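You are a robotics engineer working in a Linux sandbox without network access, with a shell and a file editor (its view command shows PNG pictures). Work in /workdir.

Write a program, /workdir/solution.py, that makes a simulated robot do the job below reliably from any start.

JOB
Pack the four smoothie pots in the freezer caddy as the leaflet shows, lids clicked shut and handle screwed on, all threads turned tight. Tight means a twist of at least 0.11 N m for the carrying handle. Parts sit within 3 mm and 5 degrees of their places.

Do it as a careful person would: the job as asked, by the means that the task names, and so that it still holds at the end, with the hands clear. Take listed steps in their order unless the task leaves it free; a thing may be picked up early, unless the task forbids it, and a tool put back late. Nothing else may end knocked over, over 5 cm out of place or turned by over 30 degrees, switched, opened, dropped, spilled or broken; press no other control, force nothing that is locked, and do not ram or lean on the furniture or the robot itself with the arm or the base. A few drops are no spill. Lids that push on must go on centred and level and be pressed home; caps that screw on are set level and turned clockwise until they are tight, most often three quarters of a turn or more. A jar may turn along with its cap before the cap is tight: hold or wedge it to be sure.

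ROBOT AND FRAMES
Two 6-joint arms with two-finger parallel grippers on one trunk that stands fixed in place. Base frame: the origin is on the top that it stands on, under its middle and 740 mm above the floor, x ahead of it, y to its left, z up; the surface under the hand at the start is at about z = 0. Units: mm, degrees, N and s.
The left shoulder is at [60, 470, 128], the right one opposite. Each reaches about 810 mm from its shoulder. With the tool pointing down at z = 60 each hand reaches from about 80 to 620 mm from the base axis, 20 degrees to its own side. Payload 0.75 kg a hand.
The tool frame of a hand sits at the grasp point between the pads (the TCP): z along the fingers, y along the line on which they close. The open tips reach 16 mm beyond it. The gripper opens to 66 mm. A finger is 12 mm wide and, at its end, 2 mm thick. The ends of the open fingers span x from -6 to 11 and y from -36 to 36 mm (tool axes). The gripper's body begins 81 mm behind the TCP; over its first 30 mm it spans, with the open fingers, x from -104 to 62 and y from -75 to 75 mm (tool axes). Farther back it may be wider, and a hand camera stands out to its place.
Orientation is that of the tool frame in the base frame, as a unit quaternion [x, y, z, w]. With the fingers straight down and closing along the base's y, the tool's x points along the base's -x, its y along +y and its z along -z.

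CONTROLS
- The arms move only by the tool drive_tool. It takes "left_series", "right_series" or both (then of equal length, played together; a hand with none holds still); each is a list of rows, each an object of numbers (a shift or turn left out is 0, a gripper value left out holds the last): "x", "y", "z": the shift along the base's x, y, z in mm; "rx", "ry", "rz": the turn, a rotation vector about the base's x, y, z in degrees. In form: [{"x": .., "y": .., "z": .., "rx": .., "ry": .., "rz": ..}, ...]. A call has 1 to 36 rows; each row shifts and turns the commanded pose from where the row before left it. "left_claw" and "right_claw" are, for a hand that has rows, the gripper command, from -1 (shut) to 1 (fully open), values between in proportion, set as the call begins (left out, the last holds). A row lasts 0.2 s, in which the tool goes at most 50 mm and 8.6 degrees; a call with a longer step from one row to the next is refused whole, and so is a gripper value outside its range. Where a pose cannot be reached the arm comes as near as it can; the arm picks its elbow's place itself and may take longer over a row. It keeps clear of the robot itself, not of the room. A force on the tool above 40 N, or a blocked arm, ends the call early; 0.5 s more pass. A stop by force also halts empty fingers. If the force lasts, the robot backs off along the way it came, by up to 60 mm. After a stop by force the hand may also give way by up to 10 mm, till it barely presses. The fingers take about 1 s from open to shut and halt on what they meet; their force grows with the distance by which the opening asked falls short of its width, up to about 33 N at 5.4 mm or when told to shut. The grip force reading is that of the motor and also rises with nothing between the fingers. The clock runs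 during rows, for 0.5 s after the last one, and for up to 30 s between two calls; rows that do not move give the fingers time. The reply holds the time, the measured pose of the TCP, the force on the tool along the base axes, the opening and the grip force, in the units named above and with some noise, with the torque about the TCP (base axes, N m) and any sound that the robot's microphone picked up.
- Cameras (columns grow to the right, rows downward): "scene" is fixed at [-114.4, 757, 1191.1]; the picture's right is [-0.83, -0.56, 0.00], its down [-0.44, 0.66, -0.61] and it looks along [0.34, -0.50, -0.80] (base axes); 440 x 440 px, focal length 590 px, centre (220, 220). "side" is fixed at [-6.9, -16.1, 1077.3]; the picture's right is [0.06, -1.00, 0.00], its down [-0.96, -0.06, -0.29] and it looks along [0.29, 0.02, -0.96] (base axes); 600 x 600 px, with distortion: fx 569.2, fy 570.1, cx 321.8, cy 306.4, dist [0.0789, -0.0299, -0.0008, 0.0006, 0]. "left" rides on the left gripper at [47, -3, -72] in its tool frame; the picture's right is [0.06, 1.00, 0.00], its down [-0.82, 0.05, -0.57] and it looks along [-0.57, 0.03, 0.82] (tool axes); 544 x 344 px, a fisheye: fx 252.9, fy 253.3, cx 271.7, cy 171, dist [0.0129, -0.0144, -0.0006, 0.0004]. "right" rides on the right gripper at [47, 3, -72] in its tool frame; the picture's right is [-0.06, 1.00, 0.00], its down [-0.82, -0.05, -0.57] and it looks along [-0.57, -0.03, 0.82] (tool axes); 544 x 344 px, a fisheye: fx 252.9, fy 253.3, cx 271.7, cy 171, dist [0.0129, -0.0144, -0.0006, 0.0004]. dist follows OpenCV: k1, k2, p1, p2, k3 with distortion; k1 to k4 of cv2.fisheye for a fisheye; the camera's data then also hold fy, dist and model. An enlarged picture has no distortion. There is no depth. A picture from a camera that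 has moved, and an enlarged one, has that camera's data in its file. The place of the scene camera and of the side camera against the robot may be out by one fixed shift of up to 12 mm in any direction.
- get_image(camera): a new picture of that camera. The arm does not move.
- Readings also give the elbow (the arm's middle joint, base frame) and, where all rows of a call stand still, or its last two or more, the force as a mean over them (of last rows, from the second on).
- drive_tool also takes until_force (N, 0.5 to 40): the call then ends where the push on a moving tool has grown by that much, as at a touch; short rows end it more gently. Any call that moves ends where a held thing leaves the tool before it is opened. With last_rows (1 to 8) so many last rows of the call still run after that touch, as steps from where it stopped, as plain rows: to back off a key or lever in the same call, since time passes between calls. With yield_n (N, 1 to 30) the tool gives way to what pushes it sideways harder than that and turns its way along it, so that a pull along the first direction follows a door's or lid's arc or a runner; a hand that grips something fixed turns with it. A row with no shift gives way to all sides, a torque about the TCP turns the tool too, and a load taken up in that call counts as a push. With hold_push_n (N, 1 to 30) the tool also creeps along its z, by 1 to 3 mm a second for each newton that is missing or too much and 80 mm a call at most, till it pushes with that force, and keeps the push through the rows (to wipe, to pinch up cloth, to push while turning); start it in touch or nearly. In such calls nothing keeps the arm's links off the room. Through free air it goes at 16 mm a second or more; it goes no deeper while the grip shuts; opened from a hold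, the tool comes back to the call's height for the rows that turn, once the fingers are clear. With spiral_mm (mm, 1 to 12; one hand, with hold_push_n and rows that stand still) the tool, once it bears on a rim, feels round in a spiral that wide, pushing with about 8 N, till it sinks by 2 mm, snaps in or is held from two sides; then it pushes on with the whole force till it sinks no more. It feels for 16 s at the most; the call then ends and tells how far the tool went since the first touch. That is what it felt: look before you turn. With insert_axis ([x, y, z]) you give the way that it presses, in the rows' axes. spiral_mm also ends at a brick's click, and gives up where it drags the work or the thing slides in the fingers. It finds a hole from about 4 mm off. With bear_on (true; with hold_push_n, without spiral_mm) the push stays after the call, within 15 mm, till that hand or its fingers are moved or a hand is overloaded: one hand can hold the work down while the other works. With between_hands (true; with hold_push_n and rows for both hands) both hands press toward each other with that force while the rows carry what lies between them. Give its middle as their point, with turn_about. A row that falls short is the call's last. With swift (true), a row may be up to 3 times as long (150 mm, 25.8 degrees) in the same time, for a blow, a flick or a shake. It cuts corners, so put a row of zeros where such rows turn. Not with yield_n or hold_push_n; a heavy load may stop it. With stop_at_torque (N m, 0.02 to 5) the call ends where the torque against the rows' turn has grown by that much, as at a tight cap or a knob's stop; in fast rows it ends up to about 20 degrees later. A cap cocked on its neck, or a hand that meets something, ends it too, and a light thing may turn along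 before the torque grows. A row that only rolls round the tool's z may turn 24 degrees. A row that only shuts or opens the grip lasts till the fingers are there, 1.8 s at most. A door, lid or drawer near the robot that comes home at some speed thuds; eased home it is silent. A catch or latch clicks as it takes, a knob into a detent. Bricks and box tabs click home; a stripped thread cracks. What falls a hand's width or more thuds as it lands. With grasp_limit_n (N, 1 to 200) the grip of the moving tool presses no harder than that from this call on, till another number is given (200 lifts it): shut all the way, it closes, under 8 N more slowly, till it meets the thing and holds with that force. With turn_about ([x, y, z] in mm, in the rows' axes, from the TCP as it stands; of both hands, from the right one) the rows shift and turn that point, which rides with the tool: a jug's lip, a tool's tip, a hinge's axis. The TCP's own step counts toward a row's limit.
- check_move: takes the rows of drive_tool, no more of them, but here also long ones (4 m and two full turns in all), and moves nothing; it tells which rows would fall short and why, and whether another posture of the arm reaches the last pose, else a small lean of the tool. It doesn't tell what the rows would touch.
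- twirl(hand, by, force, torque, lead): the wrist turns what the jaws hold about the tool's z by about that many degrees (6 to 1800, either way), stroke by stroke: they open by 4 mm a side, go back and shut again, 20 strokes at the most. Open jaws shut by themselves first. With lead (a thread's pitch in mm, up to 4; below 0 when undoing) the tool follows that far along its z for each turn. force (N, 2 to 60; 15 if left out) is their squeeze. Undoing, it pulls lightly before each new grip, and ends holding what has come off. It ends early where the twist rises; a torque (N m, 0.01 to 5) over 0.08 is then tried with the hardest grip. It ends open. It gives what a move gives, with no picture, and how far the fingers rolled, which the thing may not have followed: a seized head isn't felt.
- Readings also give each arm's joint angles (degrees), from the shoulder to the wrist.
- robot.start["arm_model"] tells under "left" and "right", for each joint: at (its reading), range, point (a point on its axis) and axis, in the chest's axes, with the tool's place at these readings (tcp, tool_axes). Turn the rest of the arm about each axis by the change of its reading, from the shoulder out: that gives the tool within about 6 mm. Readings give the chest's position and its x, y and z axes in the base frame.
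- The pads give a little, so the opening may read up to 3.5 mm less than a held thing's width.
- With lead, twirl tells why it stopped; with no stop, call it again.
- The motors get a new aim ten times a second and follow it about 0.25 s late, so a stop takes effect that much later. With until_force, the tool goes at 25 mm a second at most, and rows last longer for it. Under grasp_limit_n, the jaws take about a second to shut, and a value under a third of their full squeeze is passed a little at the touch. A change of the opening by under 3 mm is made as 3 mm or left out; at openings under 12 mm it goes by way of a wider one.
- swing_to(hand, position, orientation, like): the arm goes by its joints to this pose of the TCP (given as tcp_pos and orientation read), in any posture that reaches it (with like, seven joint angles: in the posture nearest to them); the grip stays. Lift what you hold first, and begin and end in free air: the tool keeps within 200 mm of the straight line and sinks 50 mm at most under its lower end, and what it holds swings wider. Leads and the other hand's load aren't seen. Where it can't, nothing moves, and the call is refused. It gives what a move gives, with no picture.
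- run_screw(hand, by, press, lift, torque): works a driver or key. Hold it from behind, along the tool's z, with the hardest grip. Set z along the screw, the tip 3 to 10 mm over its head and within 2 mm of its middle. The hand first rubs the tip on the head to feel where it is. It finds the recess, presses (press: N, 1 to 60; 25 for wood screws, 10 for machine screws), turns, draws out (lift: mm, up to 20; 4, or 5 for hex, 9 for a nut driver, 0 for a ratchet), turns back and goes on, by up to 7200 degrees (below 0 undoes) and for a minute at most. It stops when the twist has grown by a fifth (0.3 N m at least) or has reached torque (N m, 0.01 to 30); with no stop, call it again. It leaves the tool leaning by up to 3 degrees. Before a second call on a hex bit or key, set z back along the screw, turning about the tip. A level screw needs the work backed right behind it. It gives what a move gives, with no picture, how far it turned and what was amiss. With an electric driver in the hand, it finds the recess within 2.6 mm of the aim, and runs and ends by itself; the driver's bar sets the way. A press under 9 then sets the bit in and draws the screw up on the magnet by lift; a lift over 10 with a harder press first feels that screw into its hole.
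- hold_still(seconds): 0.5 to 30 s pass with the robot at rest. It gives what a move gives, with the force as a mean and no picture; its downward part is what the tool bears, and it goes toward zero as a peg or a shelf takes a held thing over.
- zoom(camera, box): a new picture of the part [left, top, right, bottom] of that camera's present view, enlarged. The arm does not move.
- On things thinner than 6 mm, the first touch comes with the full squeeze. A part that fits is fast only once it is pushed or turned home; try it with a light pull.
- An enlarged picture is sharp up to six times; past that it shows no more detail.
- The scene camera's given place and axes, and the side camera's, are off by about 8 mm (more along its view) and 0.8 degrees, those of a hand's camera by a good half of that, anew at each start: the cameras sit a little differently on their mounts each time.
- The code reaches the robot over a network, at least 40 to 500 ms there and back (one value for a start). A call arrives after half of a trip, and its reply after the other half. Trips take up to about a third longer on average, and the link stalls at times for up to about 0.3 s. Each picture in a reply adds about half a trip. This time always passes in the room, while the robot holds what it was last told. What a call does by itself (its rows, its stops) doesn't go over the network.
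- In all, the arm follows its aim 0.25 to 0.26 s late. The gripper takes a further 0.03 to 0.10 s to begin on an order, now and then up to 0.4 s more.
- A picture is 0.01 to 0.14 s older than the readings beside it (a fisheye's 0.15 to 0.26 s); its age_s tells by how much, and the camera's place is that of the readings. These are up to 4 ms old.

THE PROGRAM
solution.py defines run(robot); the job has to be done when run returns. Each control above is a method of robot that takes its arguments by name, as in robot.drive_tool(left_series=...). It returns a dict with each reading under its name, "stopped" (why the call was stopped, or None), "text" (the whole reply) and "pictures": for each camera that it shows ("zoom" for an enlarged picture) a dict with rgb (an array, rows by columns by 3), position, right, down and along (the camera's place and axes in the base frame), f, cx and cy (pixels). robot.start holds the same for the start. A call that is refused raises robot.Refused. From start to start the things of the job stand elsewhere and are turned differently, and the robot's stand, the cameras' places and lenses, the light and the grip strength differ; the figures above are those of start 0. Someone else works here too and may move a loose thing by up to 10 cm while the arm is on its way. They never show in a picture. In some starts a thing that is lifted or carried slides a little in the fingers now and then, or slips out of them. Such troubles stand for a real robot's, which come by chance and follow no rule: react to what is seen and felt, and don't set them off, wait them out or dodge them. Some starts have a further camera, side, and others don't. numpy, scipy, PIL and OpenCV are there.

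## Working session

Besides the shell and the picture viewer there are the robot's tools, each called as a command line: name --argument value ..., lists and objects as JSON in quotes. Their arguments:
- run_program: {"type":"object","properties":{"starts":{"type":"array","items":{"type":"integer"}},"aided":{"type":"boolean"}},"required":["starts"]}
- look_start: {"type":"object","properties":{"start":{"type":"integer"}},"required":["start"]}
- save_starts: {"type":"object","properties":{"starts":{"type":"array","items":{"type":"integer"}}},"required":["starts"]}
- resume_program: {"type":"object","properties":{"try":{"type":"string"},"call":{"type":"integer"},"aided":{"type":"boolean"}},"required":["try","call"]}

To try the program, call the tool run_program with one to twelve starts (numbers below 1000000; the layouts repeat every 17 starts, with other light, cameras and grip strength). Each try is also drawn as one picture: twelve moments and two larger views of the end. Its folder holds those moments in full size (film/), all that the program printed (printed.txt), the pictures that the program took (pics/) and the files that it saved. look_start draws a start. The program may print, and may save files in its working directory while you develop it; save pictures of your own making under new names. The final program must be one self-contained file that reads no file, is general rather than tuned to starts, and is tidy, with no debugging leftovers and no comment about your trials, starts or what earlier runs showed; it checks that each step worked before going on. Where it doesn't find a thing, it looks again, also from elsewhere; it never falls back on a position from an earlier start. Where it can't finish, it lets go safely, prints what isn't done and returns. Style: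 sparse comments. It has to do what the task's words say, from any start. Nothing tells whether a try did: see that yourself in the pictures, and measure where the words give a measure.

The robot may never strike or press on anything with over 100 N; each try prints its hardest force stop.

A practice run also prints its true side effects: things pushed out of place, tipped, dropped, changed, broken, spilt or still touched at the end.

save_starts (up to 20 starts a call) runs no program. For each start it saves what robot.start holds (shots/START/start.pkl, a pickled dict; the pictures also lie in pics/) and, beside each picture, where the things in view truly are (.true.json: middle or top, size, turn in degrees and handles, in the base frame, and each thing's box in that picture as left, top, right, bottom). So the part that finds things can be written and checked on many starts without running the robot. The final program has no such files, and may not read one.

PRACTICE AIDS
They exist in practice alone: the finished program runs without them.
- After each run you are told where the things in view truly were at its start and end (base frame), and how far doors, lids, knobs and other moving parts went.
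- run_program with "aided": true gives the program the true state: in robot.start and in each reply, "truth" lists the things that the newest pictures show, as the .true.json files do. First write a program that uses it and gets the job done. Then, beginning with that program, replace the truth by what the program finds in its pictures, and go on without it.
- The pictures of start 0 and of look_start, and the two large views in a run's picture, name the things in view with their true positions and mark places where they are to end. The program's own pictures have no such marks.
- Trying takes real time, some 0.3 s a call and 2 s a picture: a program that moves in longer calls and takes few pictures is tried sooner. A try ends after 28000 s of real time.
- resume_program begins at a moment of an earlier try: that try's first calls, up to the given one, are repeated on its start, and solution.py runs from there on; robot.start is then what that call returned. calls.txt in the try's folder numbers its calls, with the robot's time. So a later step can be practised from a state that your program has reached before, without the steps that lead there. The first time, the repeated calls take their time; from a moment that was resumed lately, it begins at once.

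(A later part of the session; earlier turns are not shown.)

```bash
cd /workdir && cat src/c_caddy.py src/d_spot.py src/e_fit.py
```

```text
# ---------------------------------------------------------------- the caddy

DECK, STUD, WELL_FLOOR, POT_BED, RIM = 36.0, 48.0, 14.0, 18.0, 76.0
WELLS = {"green": (-44, 44), "orange": (44, 44), "pink": (-44, -44), "purple": (44, -44)}
RING_HUES = {"green": (-105, 35), "orange": (-42, 14), "pink": (2, 22), "purple": (45, 22)}
RING = 33.0


def spot_caddy(view, centre, half):
    """A rough pose of the caddy from its four coloured rings, and the score of the match."""
    step = 2.0
    grid = ground(centre, half, step, DECK)
    uv = view.project(grid)
    rgb, free = sample(view.rgb, uv), sample(view.free, uv)
    tint = chroma(rgb)
    blueness = np.where((free > 0.5) & (rgb[..., 1] > 90), tint[..., 1] - tint[..., 0], -9)
    deck = blueness >= np.sort(blueness.ravel())[-2500]
    tint = tint - np.median(tint[deck], 0)
    hue, strength = np.degrees(np.arctan2(tint[..., 1], tint[..., 0])), np.clip(norm(tint) / 0.25, 0, 1)
    radius = norm(ground((0, 0), 44, step, 0))
    zones = [(radius > 27) & (radius < 34), (radius > 37) & (radius < 44)]
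    kernel = (zones[0] / zones[0].sum() - zones[1] / zones[1].sum()).astype(np.float32)
    rings = {}
    for name, (middle, spread) in RING_HUES.items():
        like = strength * np.exp(-0.5 * (wrap(hue - middle) / spread) ** 2) * free * (rgb.max(-1) > 40)
        rings[name] = cv2.filter2D(like.astype(np.float32), -1, kernel, borderType=cv2.BORDER_CONSTANT)
    wide = {name: np.sqrt(ndimage.maximum_filter(np.maximum(r, 0), 7)) for name, r in rings.items()}
    best = (-1,)
    for yaw in range(0, 360, 4):
        cells = {name: np.round(yawed(yaw)[:2, :2] @ at / step).astype(int) for name, at in WELLS.items()}
        total = cv2.blur(sum(np.roll(wide[name], -cells[name], (0, 1)) for name in WELLS), (3, 3))
        if total.max() > best[0]:
            best = (total.max(), yaw, cells, np.array(np.unravel_index(total.argmax(), total.shape)))
    score, yaw, cells, cell = best
    pose = frame(yawed(yaw), grid[tuple(cell)] * [1, 1, 0])
    seen = []
    for name in WELLS:
        low = np.clip(cell + cells[name] - 5, 0, len(grid) - 11)
        window = rings[name][low[0]:low[0] + 11, low[1]:low[1] + 11]
        seen.append(uv[tuple(low + np.unravel_index(window.argmax(), window.shape))])
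    centres = [(*at, DECK) for at in WELLS.values()]

    def misfit(v):
        return np.r_[(view.project(carry(moved(pose, v[:3], v[3:]), centres)) - seen).ravel() / 2, v[2:5] / [15, 4, 4]]

    v = least_squares(misfit, np.zeros(6), loss="soft_l1").x
    return moved(pose, v[:3], v[3:]), score / 4


def caddy_outline():
    ring = circle(1, 0, 72)
    points = [ring * RING + (*at, DECK) for at in WELLS.values()]
    outs = [-ring] * 4
    for quarter in range(4):
        points.append(block([95], np.linspace(-85, 85, 36), [DECK]) @ yawed(90 * quarter).T)
        outs.append(np.tile(yawed(90 * quarter)[:, 0], (36, 1)))
    return np.concatenate(points), np.concatenate(outs)


def fit_caddy(view, pose, reaches=(14, 8, 4, 3), stiffness=0.01, hidden=()):
    """The caddy's pose as this view shows it, how many points of its outline agree, and how many might."""
    points, outs = caddy_outline()
    image = view.rgb[..., 1:].astype(np.float32).mean(2)
    free, first = view.free.copy(), pose
    for cloud in hidden:
        cv2.fillConvexPoly(free, cv2.convexHull(np.clip(view.project(cloud), -4000, 4000).astype(np.int32)), 0)
    for reach in reaches:
        away = outs @ pose[:3, :3].T
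        uv, normals = outward(view, carry(pose, points), np.cross(pose[:3, 2], away), away)
        edge, good = find_edges(image, free, uv, normals, reach, 2.5)
        if good.sum() < 40:
            return first, 0, 0

        def misfit(v):
            trial = moved(pose, v[:3], v[3:])
            gaps = ((view.project(carry(trial, points[good])) - edge[good]) * normals[good]).sum(1)
            return np.r_[gaps, np.clip(stiffness * difference(trial, first)[2:5] * [1, 4, 4], -50, 50)]

        result = least_squares(misfit, np.zeros(6), loss="cauchy", f_scale=reach / 6)
        pose = moved(pose, result.x[:3], result.x[3:])
    return pose, (abs(result.fun[:-3]) < 0.7).sum(), (sample(free, uv[None]) > 0.99).sum()


def calibrate(sightings):
    """Fits each arm's joint offsets to views of the caddy; gives the caddy's pose.

    A sighting is (arm, joints, the caddy's pose in the camera's frame).
    """
    arms = list(dict.fromkeys(arm for arm, _, _ in sightings))
    arm, q, seen = sightings[-1]
    guess = arm.true_pose(q) @ arm.mount @ seen
    spread = np.array([0.6, 0.4, 0.4, 2, 2, 4, 0.7, 0.5, 0.7, 0.4, 0.4, 0.4])

    def misfit(v):
        caddy = frame(yawed(v[2]), (v[0], v[1], 0))
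        out = []
        for arm, w in zip(arms, v[3:].reshape(-1, 12)):
            arm.offset, arm.flange = w[:6], frame(turn(w[9:]), w[6:9] + FINGER_LINE)
            out.append(w / spread)
        for arm, q, seen in sightings:
            out.append(difference(arm.true_pose(q) @ arm.mount @ seen, caddy) / [0.5, 0.5, 0.5, 0.15, 0.15, 0.1])
        return np.concatenate(out)

    v = np.r_[guess[:2, 3], bearing(guess[:3, 0]), np.zeros(12 * len(arms))]
    v = least_squares(misfit, v, loss="soft_l1").x
    worst = abs(misfit(v)[12 * len(arms):]).reshape(-1, 6).max(1)
    return frame(yawed(v[2]), (v[0], v[1], 0)), worst


# ---------------------------------------------------------------- finding things

class Kind:
    """A kind of part: its convex pieces as clouds of points, its colour, its grip, and the tilt it rights itself from."""

    def __init__(self, name, pieces, colour=None, force=3.0, bite=6.0, rights=28, square=False, rough=0.25):
        self.name, self.pieces, self.colour, self.rough = name, pieces, colour, rough
        self.force, self.bite, self.rights, self.square = force, bite, rights, square
        self.cloud = np.concatenate(pieces)
        self.radius, self.half = self.cloud[:, 0].max(), self.cloud[:, 2].max()


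def lathe(*rings):
    return np.concatenate([circle(radius, z) for radius, z in rings])


def drum(width, height, low, high):
    r, h = width / 2, height / 2
    return [lathe((r - low, -h), (r, low - h), (r, h - high), (r - high, h))]


def cube(width, rounding):
    corners = block(*[(-1, 1)] * 3) * (width / 2 - rounding)
    return [(corners[:, None] + rounding * unit(block(*[(-1, -0.4, 0, 0.4, 1)] * 3))).reshape(-1, 3)]


# A colour is (hue, its spread, least and most strength), against a white lid.
POT = Kind("pot", [lathe((26.5, -30.2), (26.5, 31))], force=14, bite=20, rights=20)
LID = Kind("lid", drum(59.3, 12.3, 0, 1.35), (0, 1000, 0, 0.06), force=15, bite=6)
BLOCKS = {well: Kind(name + " block", drum(40.8, 22.1, 1.4, 2.6), colour, force=6, bite=8) for well, name, colour in (
    ("green", "spinach", (-131, 12, 0.3, 2)), ("orange", "carrot", (-51, 10, 0.45, 2)),
    ("pink", "raspberry", (20, 10, 0.3, 2)), ("purple", "blueberry", (56, 12, 0.3, 2)))}
BANANA = Kind("banana", drum(27.9, 24.1, 1.4, 1.8), (-78, 18, 0.12, 0.3))
MANGO = Kind("mango", cube(21.6, 2.3), (-78, 9, 0.35, 2), bite=5, square=True)
STRAWBERRY = Kind("strawberry", [lathe((10.3, -13.5), (13, -9), (14.1, -6), (13.75, -3), (12.9, 0), (11.4, 3), (9.9, 6),
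                                       (7.6, 9), (5.85, 11), (3.8, 12.6), (1.3, 13.5))], (-7, 10, 0.45, 2), bite=19, rough=0.4)
KIWI = Kind("kiwi", drum(31.8, 18.4, 0.9, 2.5), (-104, 9, 0.45, 2), bite=6.5)
FRUIT = {"green": BANANA, "orange": MANGO, "pink": STRAWBERRY, "purple": KIWI}
HANDLE = Kind("handle", [lathe((15.1, 50), (17.5, 47.5), (17.5, 30.6), (6.6, 24.4)), lathe((6.6, 24.4), (6.6, -28)),
                         lathe((6.6, -28), (9.6, -34), (9.6, -50))], (118, 18, 0.4, 2), force=20, bite=15, rights=0, rough=0.4)
SHAFT = 13.2
DECK_TINT = np.array([-0.11, 0.06])


def likeness(kind, tone):
    middle, spread, least, most = kind.colour
    hue, strength = np.degrees(np.arctan2(tone[..., 1], tone[..., 0])), norm(tone[..., :2])
    off = np.maximum(least - strength, 0) / (0.25 * least + 1e-3) + np.maximum(strength - most, 0) / 0.05
    return np.exp(-0.5 * (wrap(hue - middle) / spread) ** 2 - 0.5 * off ** 2)


def around(image, radius, count):
    """Copies of a map, shifted to points on a circle."""
    return np.array([np.roll(image, -np.round(at[:2]).astype(int), (0, 1)) for at in circle(radius, 0, count)])


def blob_score(kind, tone, step):
    """High where a patch of this kind's size and colour stands out from all that is round it."""
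    radius = max(0.92 * kind.radius, 12)
    inner = around(tone, 0.62 * radius / step, 8)
    colour = inner.mean(0)
    spread = norm(inner - colour).mean(0)
    gaps = around(tone, (radius + 8) / step, 12) - colour
    contrast = np.sort(norm(gaps), 0)[2]
    score = likeness(kind, colour) * np.maximum(contrast - spread, 0) / (contrast + spread + 0.06)
    return score * (np.median(gaps[..., 2], 0) < -0.01) if kind is LID else score


def rim_score(view, grid, step):
    """High where the faint outline of a standing pot shows."""
    image = np.log(view.rgb[..., 2].astype(np.float32) + 20)
    directions = circle(1, 0, 28)[:, :2]

    def ring(z, radius):
        flat = cv2.GaussianBlur(sample(image, view.project(grid + UP * z)), (0, 0), 0.6)
        slope = np.stack(np.gradient(flat), -1)
        slope /= norm(slope)[..., None] + 0.008 * step
        parts = [np.roll(abs(slope @ d) - abs(slope @ (d[1], -d[0])), -np.round(d * radius / step).astype(int), (0, 1))
                 for d in directions]
        return np.mean(parts, 0)

    return np.max([ring(foot + 62, 26.8) + ring(foot + 62, 23.2) + ring(foot + 1, 26) for foot in (0, 8)], 0)


def peaks(score, grid, step, gap, count):
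    found, score = [], cv2.GaussianBlur(score.astype(np.float32), (0, 0), 2 / step)
    for _ in range(count):
        cell = np.unravel_index(score.argmax(), score.shape)
        found.append((grid[cell][:2], float(score[cell])))
        score[norm(grid - grid[cell]) < gap] = -1
    return found


def spot(kinds, views, centre, half, step=2.0, keep_out=None):
    """For each kind, the places where these views show it, best first, with their scores."""
    grid = ground(centre, half, step, 0)
    totals = {kind: np.zeros((2,) + grid.shape[:2]) for kind in kinds}
    for view in views:
        near = norm(grid[..., :2] - view.pose[:2, 3]) < 1.3 * view.pose[2, 3] + 60
        if not near.any():
            continue
        part = ndimage.find_objects(near.astype(np.uint8))[0]
        cells = grid[part]
        ray = cells - view.pose[:3, 3]
        steep = (abs(ray[..., 2]) / norm(ray)) ** 4
        inside = np.pad(np.ones(np.maximum(np.array(steep.shape) - 2, 0), np.float32), 1)
        uv, free = view.project(cells + UP * 18), view.free
        tone = cv2.GaussianBlur(sample(view.tones, uv), (0, 0), 1.6 / step)
        for kind in kinds:
            clear = sample(free, uv) * inside
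            if kind is POT:
                clear = clear * sample(free, view.project(cells + UP * 68))
            clear = cv2.blur(clear, (int((2 * kind.radius + 8) / step),) * 2, borderType=cv2.BORDER_CONSTANT)
            weight = steep * np.clip(5 * clear - 4, 0, 1)
            score = rim_score(view, cells, step) if kind is POT else blob_score(kind, tone, step)
            totals[kind][(slice(None),) + part] += [score * weight, weight]
    allowed = 1 if keep_out is None else ~keep_out(grid)
    return {kind: peaks(allowed * total / (weight + 0.1), grid, step, 1.7 * kind.radius, 7)
            for kind, (total, weight) in totals.items()}


# ---------------------------------------------------------------- measuring things

POT_INSIDE = 24.0
POT_FLOOR = 2.5


def outline(kind, pose, view):
    """Points of the part, in its own frame, that show as edges; their pixels and normals."""
    camera = inverse(view.pose) @ pose
    hulls, found = [], []
    for piece in kind.pieces:
        uv = view.pixels(carry(camera, piece))
        order = cv2.convexHull(uv.astype(np.float32), returnPoints=False)[:, 0]
        hulls.append((piece[order], uv[order]))
    for points, uv in hulls:
        sides = np.roll(uv, -1, 0) - uv
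        ends = np.r_[0, np.cumsum(norm(sides) + 1e-9)]
        marks = (np.arange(64) + 0.5) / 64 * ends[-1]
        i = np.searchsorted(ends, marks) - 1
        share = ((marks - ends[i]) / np.diff(ends)[i])[:, None]
        points = points[i] * (1 - share) + np.roll(points, -1, 0)[i] * share
        at = view.pixels(carry(camera, points))
        normals = unit(np.c_[sides[i, 1], -sides[i, 0]])
        normals *= np.sign(((at - uv.mean(0)) * normals).sum(1))[:, None]
        shown = np.ones(len(at), bool)
        for _, other in hulls:
            if other is not uv:
                border = other.astype(np.float32)
                shown &= [cv2.pointPolygonTest(border, tuple(map(float, p)), True) < -2 for p in at]
        found.append((points[shown], at[shown], normals[shown]))
    if kind is POT:
        ring = circle(1, 0, 32)
        for radius, z in ((kind.radius, kind.half), (POT_INSIDE, kind.half), (POT_INSIDE, POT_FLOOR - kind.half)):
            points, away = ring * radius + UP * z, ring @ pose[:3, :3].T
            found.append((points, *outward(view, carry(pose, points), np.cross(pose[:3, 2], away), away)))
    return [np.concatenate(part) for part in zip(*found)]


def edge_image(kind, view):
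    """The picture as this kind's edges show best in it."""
    weights = (0.5, 0.5, 2.0) if kind is POT else (1, 1, 1.2) if kind in (LID, BANANA) else (1, 1, 0.5)
    if weights not in view.weighted:
        view.weighted[weights] = cv2.GaussianBlur(view.tones * np.float32(weights), (0, 0), 0.9)
    return view.weighted[weights]


def scale_at(view, point):
    """Pixels to a millimetre."""
    return view.data["f"] / norm(point - view.pose[:3, 3])


def slide(kind, view, pose, reach):
    """Shifts the part across the line of sight, by up to reach mm, to where its outline suits best."""
    _, uv, normals = outline(kind, pose, view)
    scale, sight = scale_at(view, pose[:3, 3]), unit(pose[:3, 3] - view.pose[:3, 3])
    steps, change = slopes(edge_image(kind, view), view.free, uv, normals, 1.6 * reach * scale, max(0.9, 0.2 * scale))
    change = ndimage.gaussian_filter1d(change / (change + (0.008 if kind is POT else 0.02)), 0.8 * scale, axis=1)
    across = swing(view.pose[:3, 2], sight) @ view.pose[:3, :2]
    shifts = ground((0, 0), reach, 0.5, 0)[..., :2].reshape(-1, 2)
    in_picture = view.project(pose[:3, 3] + across.T) - view.project(pose[:3, 3])
    cells = np.clip(((shifts @ in_picture @ normals.T - steps[0]) * 2).round().astype(int), 0, len(steps) - 1)
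    suits = change[np.arange(len(uv)), cells].mean(1) - 0.02 * (norm(shifts) / reach) ** 2
    return moved(pose, across @ shifts[suits.argmax()]), suits.max()


def fit(kind, views, pose, spread=(10, 10, 10, 20, 20, 20), axes=np.eye(3), reaches=(1.6, 1.2, 0.8, 0.5), first=None):
    """The part's pose as the views show it, and the share of its outline that agrees.

    spread tells how far the pose may be from the first, in mm and degrees along and about the axes.
    """
    images, first = [edge_image(kind, view) for view in views], pose if first is None else first
    for reach in reaches:
        matches, count = [], 0
        for view, image in zip(views, images):
            points, uv, normals = outline(kind, pose, view)
            scale = scale_at(view, pose[:3, 3])
            edge, good = find_edges(image, view.free, uv, normals, max(reach * scale, 2), 0.003 if kind is POT else 0.008,
                                    max(0.9, reach * scale / 8))
            count += (sample(view.free, uv[None]) > 0.99).sum()
            matches.append((view, points[good], edge[good], normals[good] / scale))
        if sum(len(m[1]) for m in matches) < 15:
            return first, 0.0

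        def misfit(v):
            trial = moved(pose, v[:3], v[3:])
            return np.concatenate([((view.project(carry(trial, points)) - edge) * normals).sum(1)
                                   for view, points, edge, normals in matches])

        v = np.zeros(6)
        jac = np.array([misfit(0.05 * e) - misfit(v) for e in np.eye(6)]).T / 0.05
        hold = np.kron(np.eye(2), axes.T) / np.array(spread)[:, None]
        start, drift = misfit(v), hold @ difference(pose, first)
        for soft in reach * np.array([1, 0.6, 0.4, 0.3, 0.25, 0.25]):
            weight = 1 / (1 + ((start + jac @ v) / soft) ** 2) / (0.3 + 0.25 * reach) ** 2
            v = -np.linalg.solve(jac.T * weight @ jac + hold.T @ hold, jac.T * weight @ start + hold.T @ drift)
        gaps, pose = misfit(v), moved(pose, v[:3], v[3:])
    return pose, float(np.exp(-0.5 * (gaps / kind.rough) ** 2).sum() / max(count, 30))


def rested(kind, rot, place, floor):
    """The pose of a part that is turned like this and touches a floor at this height."""
    return frame(rot, (*place[:2], floor - (kind.cloud @ rot[2]).min()))


def tilt_of(pose):
    return angle_between(pose[:3, 2], UP)


def seed_misfit(view, pose):
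    """The share of a strawberry's near side that is bare on the flank, or seeded on the cut end."""
    flank = np.concatenate([circle(radius, z, 24) for radius, z in ((13.4, -2), (12.4, 1), (10.9, 4), (9.1, 7))])
    cut = np.concatenate([circle(radius, -13.5, 24) for radius in (4, 8)])
    points = carry(pose, np.r_[flank, cut])
    normals = np.r_[unit(flank + 6 * UP), np.tile(-UP, (len(cut), 1))] @ pose[:3, :3].T
    facing = (normals * unit(view.pose[:3, 3] - points)).sum(1)
    scale, uv = scale_at(view, pose[:3, 3]), view.project(points[None])
    yellowness = cv2.GaussianBlur(-view.tones[..., 0] - view.tones[..., 1], (0, 0), 0.15 * scale)
    seeds = cv2.morphologyEx(yellowness, cv2.MORPH_TOPHAT, np.ones((int(2.2 * scale),) * 2, np.uint8)) > 0.45
    apart = sample(cv2.distanceTransform((~seeds).astype(np.uint8), cv2.DIST_L2, 3), uv)[0] / scale
    wrong = np.r_[apart[:len(flank)] > 3.8, apart[len(flank):] < 2.8]
    weight = np.maximum(facing - 0.15, 0) * sample(view.free, uv)[0]
    return wrong @ weight / (weight.sum() + 1)


def agreement(kind, views, pose):
    """The share of the outline that agrees when each view may be a little off, and the colour inside it."""
    shares = []
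    for view in views:
        own, share = fit(kind, [view], pose, (0.15, 0.15, 0.15, 0.3, 0.3, 0.3), reaches=(1, 0.5))
        if kind.colour:
            inner = np.concatenate([piece.mean(0) + 0.75 * (piece - piece.mean(0)) for piece in kind.pieces])
            uv = view.project(carry(own, inner[None]))
            tone = sample(view.tones, uv)[sample(view.free, uv) > 0.99]
            share *= len(tone) and min(1.0, 4 * float(likeness(kind, np.median(tone, 0))))
        shares.append(share * max(1 - 2 * seed_misfit(view, own), 0) if kind is STRAWBERRY else share)
    return float(np.mean(shares))


def seeded_end(kind, views, pose):
    """1 or -1 for the end of a slice that has the ring of seeds; 0 if neither end shows."""
    facing, end, view = max(((end * pose[:3, 2] @ unit(view.pose[:3, 3] - pose[:3, 3] - end * kind.half * pose[:3, 2]), end, view)
                             for view in views for end in (1, -1)), key=lambda item: item[0])
    if facing < 0.25:
        return 0
    rings = np.array([circle(radius, end * kind.half, 180) for radius in np.arange(5.5, 9, 0.25)])
    grey = sample(view.rgb[..., 1].astype(np.float32), view.project(carry(pose, rings))).min(0)
    specks = grey < 0.85 * ndimage.grey_closing(grey, 15, mode="wrap")
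    return end if specks.mean() > 0.1 else -end


def handle_guesses(view, place, base):
    grid = ground(place, 120, 2, base + 18)
    blue = likeness(HANDLE, sample(view.tones, view.project(grid))) * sample(view.free, view.project(grid)) > 0.4
    labels, count = ndimage.label(ndimage.binary_closing(blue, iterations=2))
    if not count:
        return []
    points = grid[labels == 1 + np.bincount(labels.ravel())[1:].argmax()]
    way = np.linalg.svd(points - points.mean(0), full_matrices=False)[2][0]
    along = (points - points.mean(0)) @ way
    middle = points.mean(0) + way * (along.min() + along.max()) / 2
    return [rested(HANDLE, yawed(bearing(way) + flip) @ turn([0, tilt, 0]), middle, base + floor)
            for flip in (0, 180) for tilt, floor in ((85, 0), (85, 8), (78, 0), (72, 0), (92, 0))]


def locate(kind, views, place, floors=(0, 8)):
    """The pose of a loose part near this place, however it lies, and how well that agrees."""
    spins = range(0, 90, 15) if kind.square else (0,)
    tilts = (8, 15) if kind in (POT, LID) else (14, 25)
    upright = [rested(kind, yawed(spin), place, floor) for spin in spins for floor in floors]
    tilted = [rested(kind, turn(yawed(way)[0] * tilt) @ yawed(spin), place, floor)
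              for way in range(0, 360, 45) for tilt in tilts for spin in spins[::2] for floor in floors[:-1]]
    lying = [rested(kind, yawed(way) @ turn([0, 127 if kind is STRAWBERRY else 90, 0]), place, floor)
             for way in range(0, 360 if kind is STRAWBERRY else 180, 15) for floor in floors if not kind.square]
    if kind is HANDLE:
        tilted, lying = handle_guesses(views[0], place, floors[0]), []
    results = [(0.0, upright[0])]
    for guesses in (upright, tilted, lying):
        for pose, _ in sorted((slide(kind, views[0], guess, 8) for guess in guesses), key=lambda r: -r[1])[:4]:
            pose = fit(kind, views[:1], pose, (4, 4, 3, 8, 8, 10), reaches=(4, 3, 2) if kind is HANDLE else (1.6, 1.2))[0]
            if len(views) > 1:
                pose = fit(kind, views, pose, reaches=(2.5, 1.6))[0]
            pose = fit(kind, views, pose)[0]
            lowest = carry(pose, kind.cloud)[:, 2].min()
            results.append((agreement(kind, views, pose) - 0.04 * max(abs(lowest - floors).min() - 4, 0), pose))
        if max(r[0] for r in results) > 0.8 and kind is not STRAWBERRY:
            break
    share, pose = max(results, key=lambda r: r[0])
    return pose, share
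```

```bash
cd /workdir && cat src/f_room.py src/g_setup.py src/h_find.py
```

```text
# ---------------------------------------------------------------- room to move

LEAFLET_HALF, LEAFLET_TOP, LEAFLET_SLOPE = 208.0, 275.0, 0.44
BOARD = 8.0
MIDDLE, SPAN, CELL = np.array([280.0, 0.0]), 630.0, 2.5
STAND = [(0, 0, 50, 130), (-30, 0, 45, 900)] + [(60, y, *size) for y in (-470, 470) for size in ((112, 6), (73, 80), (42, 160))]


def spot_leaflet(views):
    """The middle of the leaflet's lower edge, from where pale paper meets the wooden top."""
    rim = np.r_[block([0], np.linspace(-200, 200, 30), [0]),
                [(LEAFLET_SLOPE * z, y, z) for y in (-LEAFLET_HALF, LEAFLET_HALF) for z in range(10, 110, 12)]]
    inward = np.r_[np.tile([3, 0, 7], (30, 1)), np.tile([0, 7, 0], (9, 1)), np.tile([0, -7, 0], (9, 1))]
    places = block(np.arange(380, 600, 4), np.arange(-130, 131, 6), [0])
    total, weight = 0, 0
    for view in views:
        tone, free = view.tones, view.free
        pale = np.clip(1.5 - (tone[..., 0] - tone[..., 1]) / 0.15, 0, 1) * (view.rgb.max(2) > 90)
        inner, outer = (view.project(places[:, None] + rim + way * inward) for way in (1, -1))
        seen = sample(free, inner) * sample(free, outer) / norm(places[:, None] + rim - view.pose[:3, 3]) ** 2
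        total = total + seen * (sample(pale.astype(np.float32), inner) - sample(pale.astype(np.float32), outer))
        weight = weight + seen
    score = (total / (weight + 4e-6)).mean(1)
    return places[score.argmax()], score.max()


def bare_top(views):
    """A map of where the wooden top shows, free of the tray and the board."""
    grid = ground(MIDDLE, SPAN, CELL, 0)
    warmth = np.zeros(grid.shape[:2], np.float32)
    for view in views:
        uv = view.project(grid)
        tone = cv2.blur(sample(view.tones, uv), (2, 2))
        near = (norm(grid[..., :2] - view.pose[:2, 3]) < 1.2 * view.pose[2, 3]) & (sample(view.free, uv) > 0.99)
        warmth = np.maximum(warmth, near * np.minimum(tone[..., 0], -tone[..., 1]))
    return ndimage.binary_opening(warmth > 0.55 * np.median(warmth[warmth > 0.08]), iterations=2)


@lru_cache
def hand_points(width):
    """Points over the fingers, the gripper's body and the wrist, in the tool frame."""
    points = []
    for side in (-1, 1):
        rings = finger_points(width, side).reshape(4, 2, 2, 3)
        rings = np.concatenate([rings, rings.mean(1, keepdims=True)], 1).reshape(4, 6, 3)
        points += [(a + t * (b - a)) for a, b in zip(rings, rings[1:]) for t in np.arange(6) / 6]
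    body = block(np.linspace(-104, 62, 9), np.linspace(-75, 75, 8), [-81, -125])
    return np.concatenate(points + [body, block([-45, 45], [-45, 45], [-180, -235])])


class Thing:
    """A part: where it is, how it sits in a hand, and which well it has gone to."""

    def __init__(self, kind, place):
        self.kind, self.well = kind, None
        self.held = self.gripped = self.grip = self.origin = None
        self.share, self.tried = 0.0, []
        self.assume(place)

    def assume(self, place):
        self.pose = frame(pos=(*place[:2], 20 if self.kind is HANDLE else 6 + self.kind.half))
        self.measured = False

    @property
    def at(self):
        return self.pose[:3, 3]

    @property
    def cloud(self):
        return carry(self.pose, self.kind.cloud)

    def columns(self):
        """Upright columns (x, y, radius, top) that hold the thing."""
        axis, half, radius = self.pose[:3, 2], self.kind.half, self.kind.radius * (1.3 if self.kind.square else 1)
        if self.kind is HANDLE and not self.measured:
            return [(*self.at[:2], 30, 110), (*self.at[:2], 100, 45)]
        ends = [self.at + axis * half * t for t in ((1,) if axis[2] > 0.999 else (-1, -0.5, 0, 0.5, 1))]
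        return [(*end[:2], radius, end[2] + radius * norm(axis[:2])) for end in ends]


class Room:
    """What stands where."""

    def __init__(self):
        self.caddy, self.things, self.bare = None, [], None
        self.leaflet, self.leaflet_half = np.array([435.0, 0, 0]), LEAFLET_HALF + 70

    def set_caddy(self, pose):
        pose = frame(yawed(bearing(pose[:3, 0])), pose[:3, 3] * [1, 1, 0])
        for thing in self.things:
            if thing.well:
                thing.pose = pose @ inverse(self.caddy) @ thing.pose
        self.caddy = pose

    def on_caddy(self, points, margin=0):
        return abs(carry(inverse(self.caddy), points)[..., :2]).max(-1) < 95 + margin

    def in_well(self, well):
        return [thing for thing in self.things if thing.well == well]

    def gap(self, points, but=()):
        """How far these points stay from all things; below 0 where they are in one."""
        columns = np.array(STAND + [c for thing in self.things if thing not in but for c in thing.columns()])
        beside = norm(points[:, None, :2] - columns[:, :2]) - columns[:, 2]
        gaps = [np.maximum(beside, points[:, 2:] - columns[:, 3]).min()]
        local = points - self.leaflet
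        front = (LEAFLET_SLOPE * local[:, 2] - local[:, 0]) / np.hypot(1, LEAFLET_SLOPE) - 4
        gaps.append(np.max([front, abs(local[:, 1]) - self.leaflet_half - 8, local[:, 2] - LEAFLET_TOP - 15], 0).min())
        if self.caddy is not None:
            local = carry(inverse(self.caddy), points)
            gaps.append(np.maximum(abs(local[:, :2]).max(1) - 95, local[:, 2] - DECK).min())
        return min(gaps)

    def floor(self, points):
        """The height of the top, or of the tray or board, under these points."""
        cells = np.clip(((points[:, :2] - MIDDLE + SPAN) / CELL).round().astype(int), 0, len(self.bare) - 1)
        return np.where(self.bare[cells[:, 0], cells[:, 1]], 0.0, BOARD)

    def off_limits(self, points):
        """Where no loose part is looked for."""
        x, y = points[..., 0], points[..., 1]
        out = (x < -90) | (x > 700) | (abs(y) > 640) | (np.hypot(x, y) < 55) | (np.hypot(x - 60, abs(y) - 470) < 100)
        return out | (x > self.leaflet[0] - 8) & (abs(y - self.leaflet[1]) < self.leaflet_half + 5)

    def clearings(self, but):
        """Places on the bare top with room round them for setting a part down."""
        places = block(np.arange(70, 561, 35), np.arange(-490, 491, 35), [0])
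        return [place for place in places[~self.off_limits(places)]
                if not self.floor(place + np.r_[circle(40, 0, 16), circle(20, 0, 8)]).any()
                and self.gap(place[None], [but]) > 55]


# ---------------------------------------------------------------- getting ready

class Setup:
    """Moves the arms clear of things and calibrates them on the caddy."""

    def __init__(self, robot):
        self.robot, self.room = robot, Room()
        self.arms = [Arm(robot, side) for side in ("left", "right")]
        self.active = None

    def nearest(self, point):
        return min(self.arms, key=lambda arm: norm(point[:2] - arm.shoulder[:2]))

    def leaned(self, arm, pose, pivot, most=24):
        """The pose, leaned outward about the pivot as far as the arm's reach demands."""
        axis = np.cross(unit((pivot - arm.shoulder) * [1, 1, 0]), UP)
        for lean in range(0, most + 1, 2):
            trial = frame(turn(axis * lean), pivot) @ frame(pos=-pivot) @ pose
            if arm.solve(trial) is not None:
                return trial
        return None

    def raised(self, arm, pose, height, inward=0):
        """The pose at this height or above, leaned and drawn in or out till it can be reached."""
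        out = unit((pose[:3, 3] - arm.shoulder) * [1, 1, 0])
        pivot = [0, 0, TIP] if arm.load is None else carry(arm.load.held, [0, 0, -arm.load.kind.half])
        for shift in (0, -15, 15, -30, 30, -50, 50, -80, 80):
            trial = moved(pose, UP * max(height - pose[2, 3], 0) + (shift - inward) * out)
            trial = self.leaned(arm, trial, carry(trial, pivot), 14)
            if trial is not None:
                return trial
        raise Trouble("a pose is out of the %s arm's reach" % arm.side)

    def rise(self, arm, by, speed=15.0, claw=None):
        arm.go(self.raised(arm, arm.pose, arm.pose[2, 3] + by), speed, claw)

    def way(self, arm, goal, claw):
        """Poses that lead up as far as is needed, across, and down to the goal; None if there is no free way."""
        load, now = arm.load, arm.pose
        cloud = hand_points(round(max(arm.width, claw or 0)))
        if load is not None:
            cloud = np.r_[cloud, carry(load.held, load.kind.cloud[::4])]
        lowest = 30 if load is not None or norm((goal - now)[:2, 3]) < 70 else 85
        for inward, height in product((0, 50, 120), np.arange(min(now[2, 3], goal[2, 3]), 340, 15)):
            stops = [self.raised(arm, pose, height) if pose[2, 3] < height - 8 else pose for pose in (now, goal)]
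            if inward:
                stops[1:1] = [self.raised(arm, pose, height, inward) for pose in stops]
            joints = [arm.q if pose is now else arm.solve(pose) for pose in stops]
            clouds = (carry(arm.true_pose(q), cloud) for leg in zip(joints, joints[1:]) for q in arm.route(*leg, 20))
            if all(self.room.gap(points, [load]) > 11 and points[:, 2].min() > lowest for points in clouds):
                return [pose for pose in stops if pose is not now and pose is not goal]
        return None

    def travel(self, arm, goal, claw=None):
        if self.active not in (None, arm):
            self.park(self.active)
        self.active = arm
        stops = None if arm.solve(goal) is None else self.way(arm, goal, claw)
        if stops is None:
            raise Trouble("there is no free way for the %s arm" % arm.side)
        for pose in stops + [goal]:
            rise = pose[2, 3] - arm.pose[2, 3]
            across = norm((pose - arm.pose)[:2, 3]) > 0.5 * abs(rise)
            arm.go(pose, 35 if across else 25 if rise > 0 else 18, claw if across or pose is goal else None, 2 * (pose is goal))

    def park(self, arm):
        self.active = None
        self.travel(arm, arm.posed([250, arm.sign * 370, 230]))
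        self.active = None

    def face(self, arm, point, distance, slant=0.0, yaw=0.0, most=48):
        """Brings the camera to where the point shows well, as near to this yaw and, within most, this slant as may be."""
        tries = [(abs(more) + 0.3 * abs(aside) + 0.2 * back, slant + more, yaw + aside, distance + back)
                 for more in range(-32, 49, 8) if abs(more) <= most
                 for aside in (0, -30, 30, -60, 60, -110, 110, -150, 150) for back in (0, 40, 80)]
        for _, slant, yaw, distance in sorted(tries):
            pose = arm.posed(point, yaw, slant - 18)
            ray = pose[:3, :3] @ turn([0, -18, 0]) @ UP
            pose[:3, 3] = point - ray * distance - pose[:3, :3] @ arm.mount[:3, 3]
            points = carry(pose, hand_points(OPEN))
            if points[:, 2].min() > 45 and self.room.gap(points) > 18 and arm.solve(pose) is not None:
                self.travel(arm, pose, OPEN)
                return True
        return False

    def find_caddy(self):
        for arm in self.arms:
            for x, y in ((230, 150), (150, 190), (320, 170)):
                self.travel(arm, arm.posed([x, arm.sign * y, 230], 0, 15), OPEN)
                pose, score = spot_caddy(arm.look(), (300, 0), 280)
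                log("caddy spotted", round(score, 2), pose[:3, 3])  #dev
                if score > 0.25:
                    return self.room.set_caddy(pose)
        raise Trouble("the caddy was not found")

    def calibrate(self):
        for arm in self.arms:
            self.park(arm)
        self.find_caddy()
        sightings = []
        for arm in self.arms:
            centre, views, tints = self.room.caddy[:3, 3] + UP * DECK, [], []
            for yaw, slant, distance in ((0, 32, 250), (45, 22, 230), (-45, 22, 230),
                                         (0, 12, 210), (25, 42, 290), (-25, 42, 290)):
                if self.face(arm, centre, distance, slant, yaw):
                    views.append(arm.look(box=[140, 0, 404, 264]))
            arm.find_fingertips(views)
            for view in map(arm.placed, views):
                pose, count, _ = fit_caddy(view, spot_caddy(view, centre, 170)[0])
                if count > 80:
                    sightings.append((arm, view.q, inverse(view.pose) @ pose))
                    tints.append(chroma(sample(view.rgb, view.project(carry(pose, circle(18, DECK, 16)[None])))[0]))
            if len(tints) < 3:
                raise Trouble("the %s hand's camera does not show the caddy well" % arm.side)
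            arm.cast = np.median(np.concatenate(tints), 0) - DECK_TINT
        caddy, worst = calibrate(sightings)
        log("calibrated", worst, caddy[:3, 3])  #dev
        if np.sort(worst)[-2] > 8:
            raise Trouble("the caddy moved while it was measured")
        self.room.set_caddy(caddy)

    def see_caddy(self, view, reaches=(10, 6, 4, 3)):
        """Brings the caddy's pose up to date from a view; gives its pose in that view, or None."""
        hidden = [thing.cloud for thing in self.room.things if thing.kind is not POT and (thing.well or thing.held is not None)]
        caddy, count, possible = fit_caddy(view, self.room.caddy, reaches, 0.3, hidden)
        log("  caddy", count, possible, difference(caddy, self.room.caddy))  #dev
        if count < max(45, 0.35 * possible):
            return None
        self.room.set_caddy(caddy)
        return caddy

    def caddy_in(self, view):
        caddy = self.see_caddy(view)
        if caddy is None:
            raise Trouble("the caddy is not where it was")
        return caddy

    def check_caddy(self, arm):
        for lost in (False, True):
            if lost:
                self.find_caddy()
            self.face(arm, self.room.caddy[:3, 3] + UP * DECK, 260, 25)
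            if self.see_caddy(arm.look(box=[140, 0, 404, 264]), (25, 14, 8, 4, 3)) is not None:
                return
        raise Trouble("the caddy was not found")


class Finder(Setup):
    """Finds the loose parts and measures how they lie."""

    def wide_views(self, arm, points):
        return [arm.look() for point in points if self.face(arm, point, 290)]

    def survey(self):
        stations = ((190, 0), (190, -50), (190, -100), (340, -95), (340, -65),
                    (480, -55), (480, -30), (340, -35), (340, -5), (480, -5))
        return [view for arm in self.arms[::-1] for view in self.wide_views(
            arm, [arm.shoulder * [1, 1, 0] + yawed(arm.sign * way) @ [reach, 0, 0] for reach, way in stations])]

    def taken(self, points, kind, but=None):
        """Where no new part of this kind can be."""
        out = self.room.off_limits(points) | self.room.on_caddy(points, 7)
        for other in self.room.things:
            if other is not but and (other.kind is kind or kind is POT):
                out |= norm(points[..., :2] - other.at[:2]) < other.kind.radius + 20
        return out

    def take_stock(self):
        room, views = self.room, self.survey()
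        room.leaflet, room.leaflet_half, room.bare = spot_leaflet(views)[0], LEAFLET_HALF, bare_top(views)
        found = spot([HANDLE, LID, *BLOCKS.values(), *FRUIT.values()], views, MIDDLE, SPAN, 3.0, lambda at: self.taken(at, None))
        room.things = [Thing(kind, place) for kind, places in found.items() for place, _ in places[:4 if kind is LID else 1]]
        places = spot([POT], views, MIDDLE, SPAN, 2.0, lambda at: self.taken(at, POT))[POT]
        room.things += [Thing(POT, place) for place, _ in places[:4]]
        log("stock", [(t.kind.name, t.at[:2].round()) for t in room.things], [round(s, 2) for _, s in places])  #dev
        spare = [place for place, _ in places[4:]]
        for thing in room.things[:1] + room.things[-4:]:
            while not self.inspect(thing, brief=True):
                if thing.kind is not POT or not spare:
                    self.search(thing)
                    break
                thing.assume(spare.pop(0))

    def look_at(self, arm, thing, margin=16.0):
        bounds = thing.kind.cloud[::4] + margin * unit(thing.kind.cloud[::4])
        if not thing.measured:
            bounds = circle(thing.kind.radius + margin + (85 if thing.kind is HANDLE else 12), 0, 12)
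        return arm.look(carry(thing.pose, bounds))

    def inspect(self, thing, brief=False):
        """Measures a loose part from two sides; tells whether it is there."""
        views, kind, arm = [], thing.kind, self.nearest(thing.at)
        aloft = self.room.on_caddy(thing.at)
        floors = (DECK, WELL_FLOOR, RIM - 6) if aloft else (0, BOARD)
        for distance, slant, yaw in ((200, 22, -35), (150, 36, 35))[:1 if brief else 2]:
            if not self.face(arm, thing.at, distance + 70 * (kind is HANDLE), slant, yaw):
                continue
            views.append(self.look_at(arm, thing, 40 if kind is HANDLE else 18))
            pose, share = locate(kind, views, thing.at, floors)
            log("  inspect", kind.name, round(share, 2), pose[:3, 3], "tilt", round(tilt_of(pose), 1), view=(kind, pose, views[-1]))  #dev
            if share < (0.3 if kind is HANDLE else 0.42 if aloft else 0.5):
                return False
            thing.pose, thing.measured = pose, True
        if views and tilt_of(thing.pose) < (9 if kind in (MANGO, STRAWBERRY) else 4):
            level = frame(swing(thing.pose[:3, 2], UP) @ thing.pose[:3, :3], thing.at)
            thing.pose = fit(kind, views, level, (5, 5, 5, 0.01, 0.01, 10))[0]
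        if views and kind in (BANANA, KIWI) and tilt_of(thing.pose) > 60:
            self.find_top(arm, thing, views)
        return bool(views)

    def find_top(self, arm, thing, views):
        """Turns a lying slice's frame so that its z points out of the seeded end."""
        for yaw in (0, -80, 80):
            if seeded_end(thing.kind, views, thing.pose):
                break
            if self.face(arm, thing.at, 160, 45, yaw):
                views.append(self.look_at(arm, thing))
        if seeded_end(thing.kind, views, thing.pose) < 0:
            thing.pose = thing.pose @ frame(turn([180, 0, 0]))

    def search(self, thing):
        """Looks for a part round the place where it was, then over the whole top."""
        kind, last = thing.kind, thing.at * [1, 1, 0]
        arm = self.nearest(last)
        out = unit((last - arm.shoulder) * [1, 1, 0])
        for far in (False, True):
            views = self.survey() if far else self.wide_views(arm, [last + yawed(way) @ out * 70 for way in (60, 180, 300)])
            centre, half = (MIDDLE, SPAN) if far else (last, 200)
            places = spot([kind], views, centre, half, 2.0, lambda at: self.taken(at, kind, thing))[kind]
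            log("search", kind.name, far, [(p.round(), round(s, 2)) for p, s in places[:4]])  #dev
            for place, _ in places[:3]:
                thing.assume(place)
                if self.inspect(thing):
                    return
        thing.assume(last)
        raise Trouble("the %s was not found" % kind.name)
```

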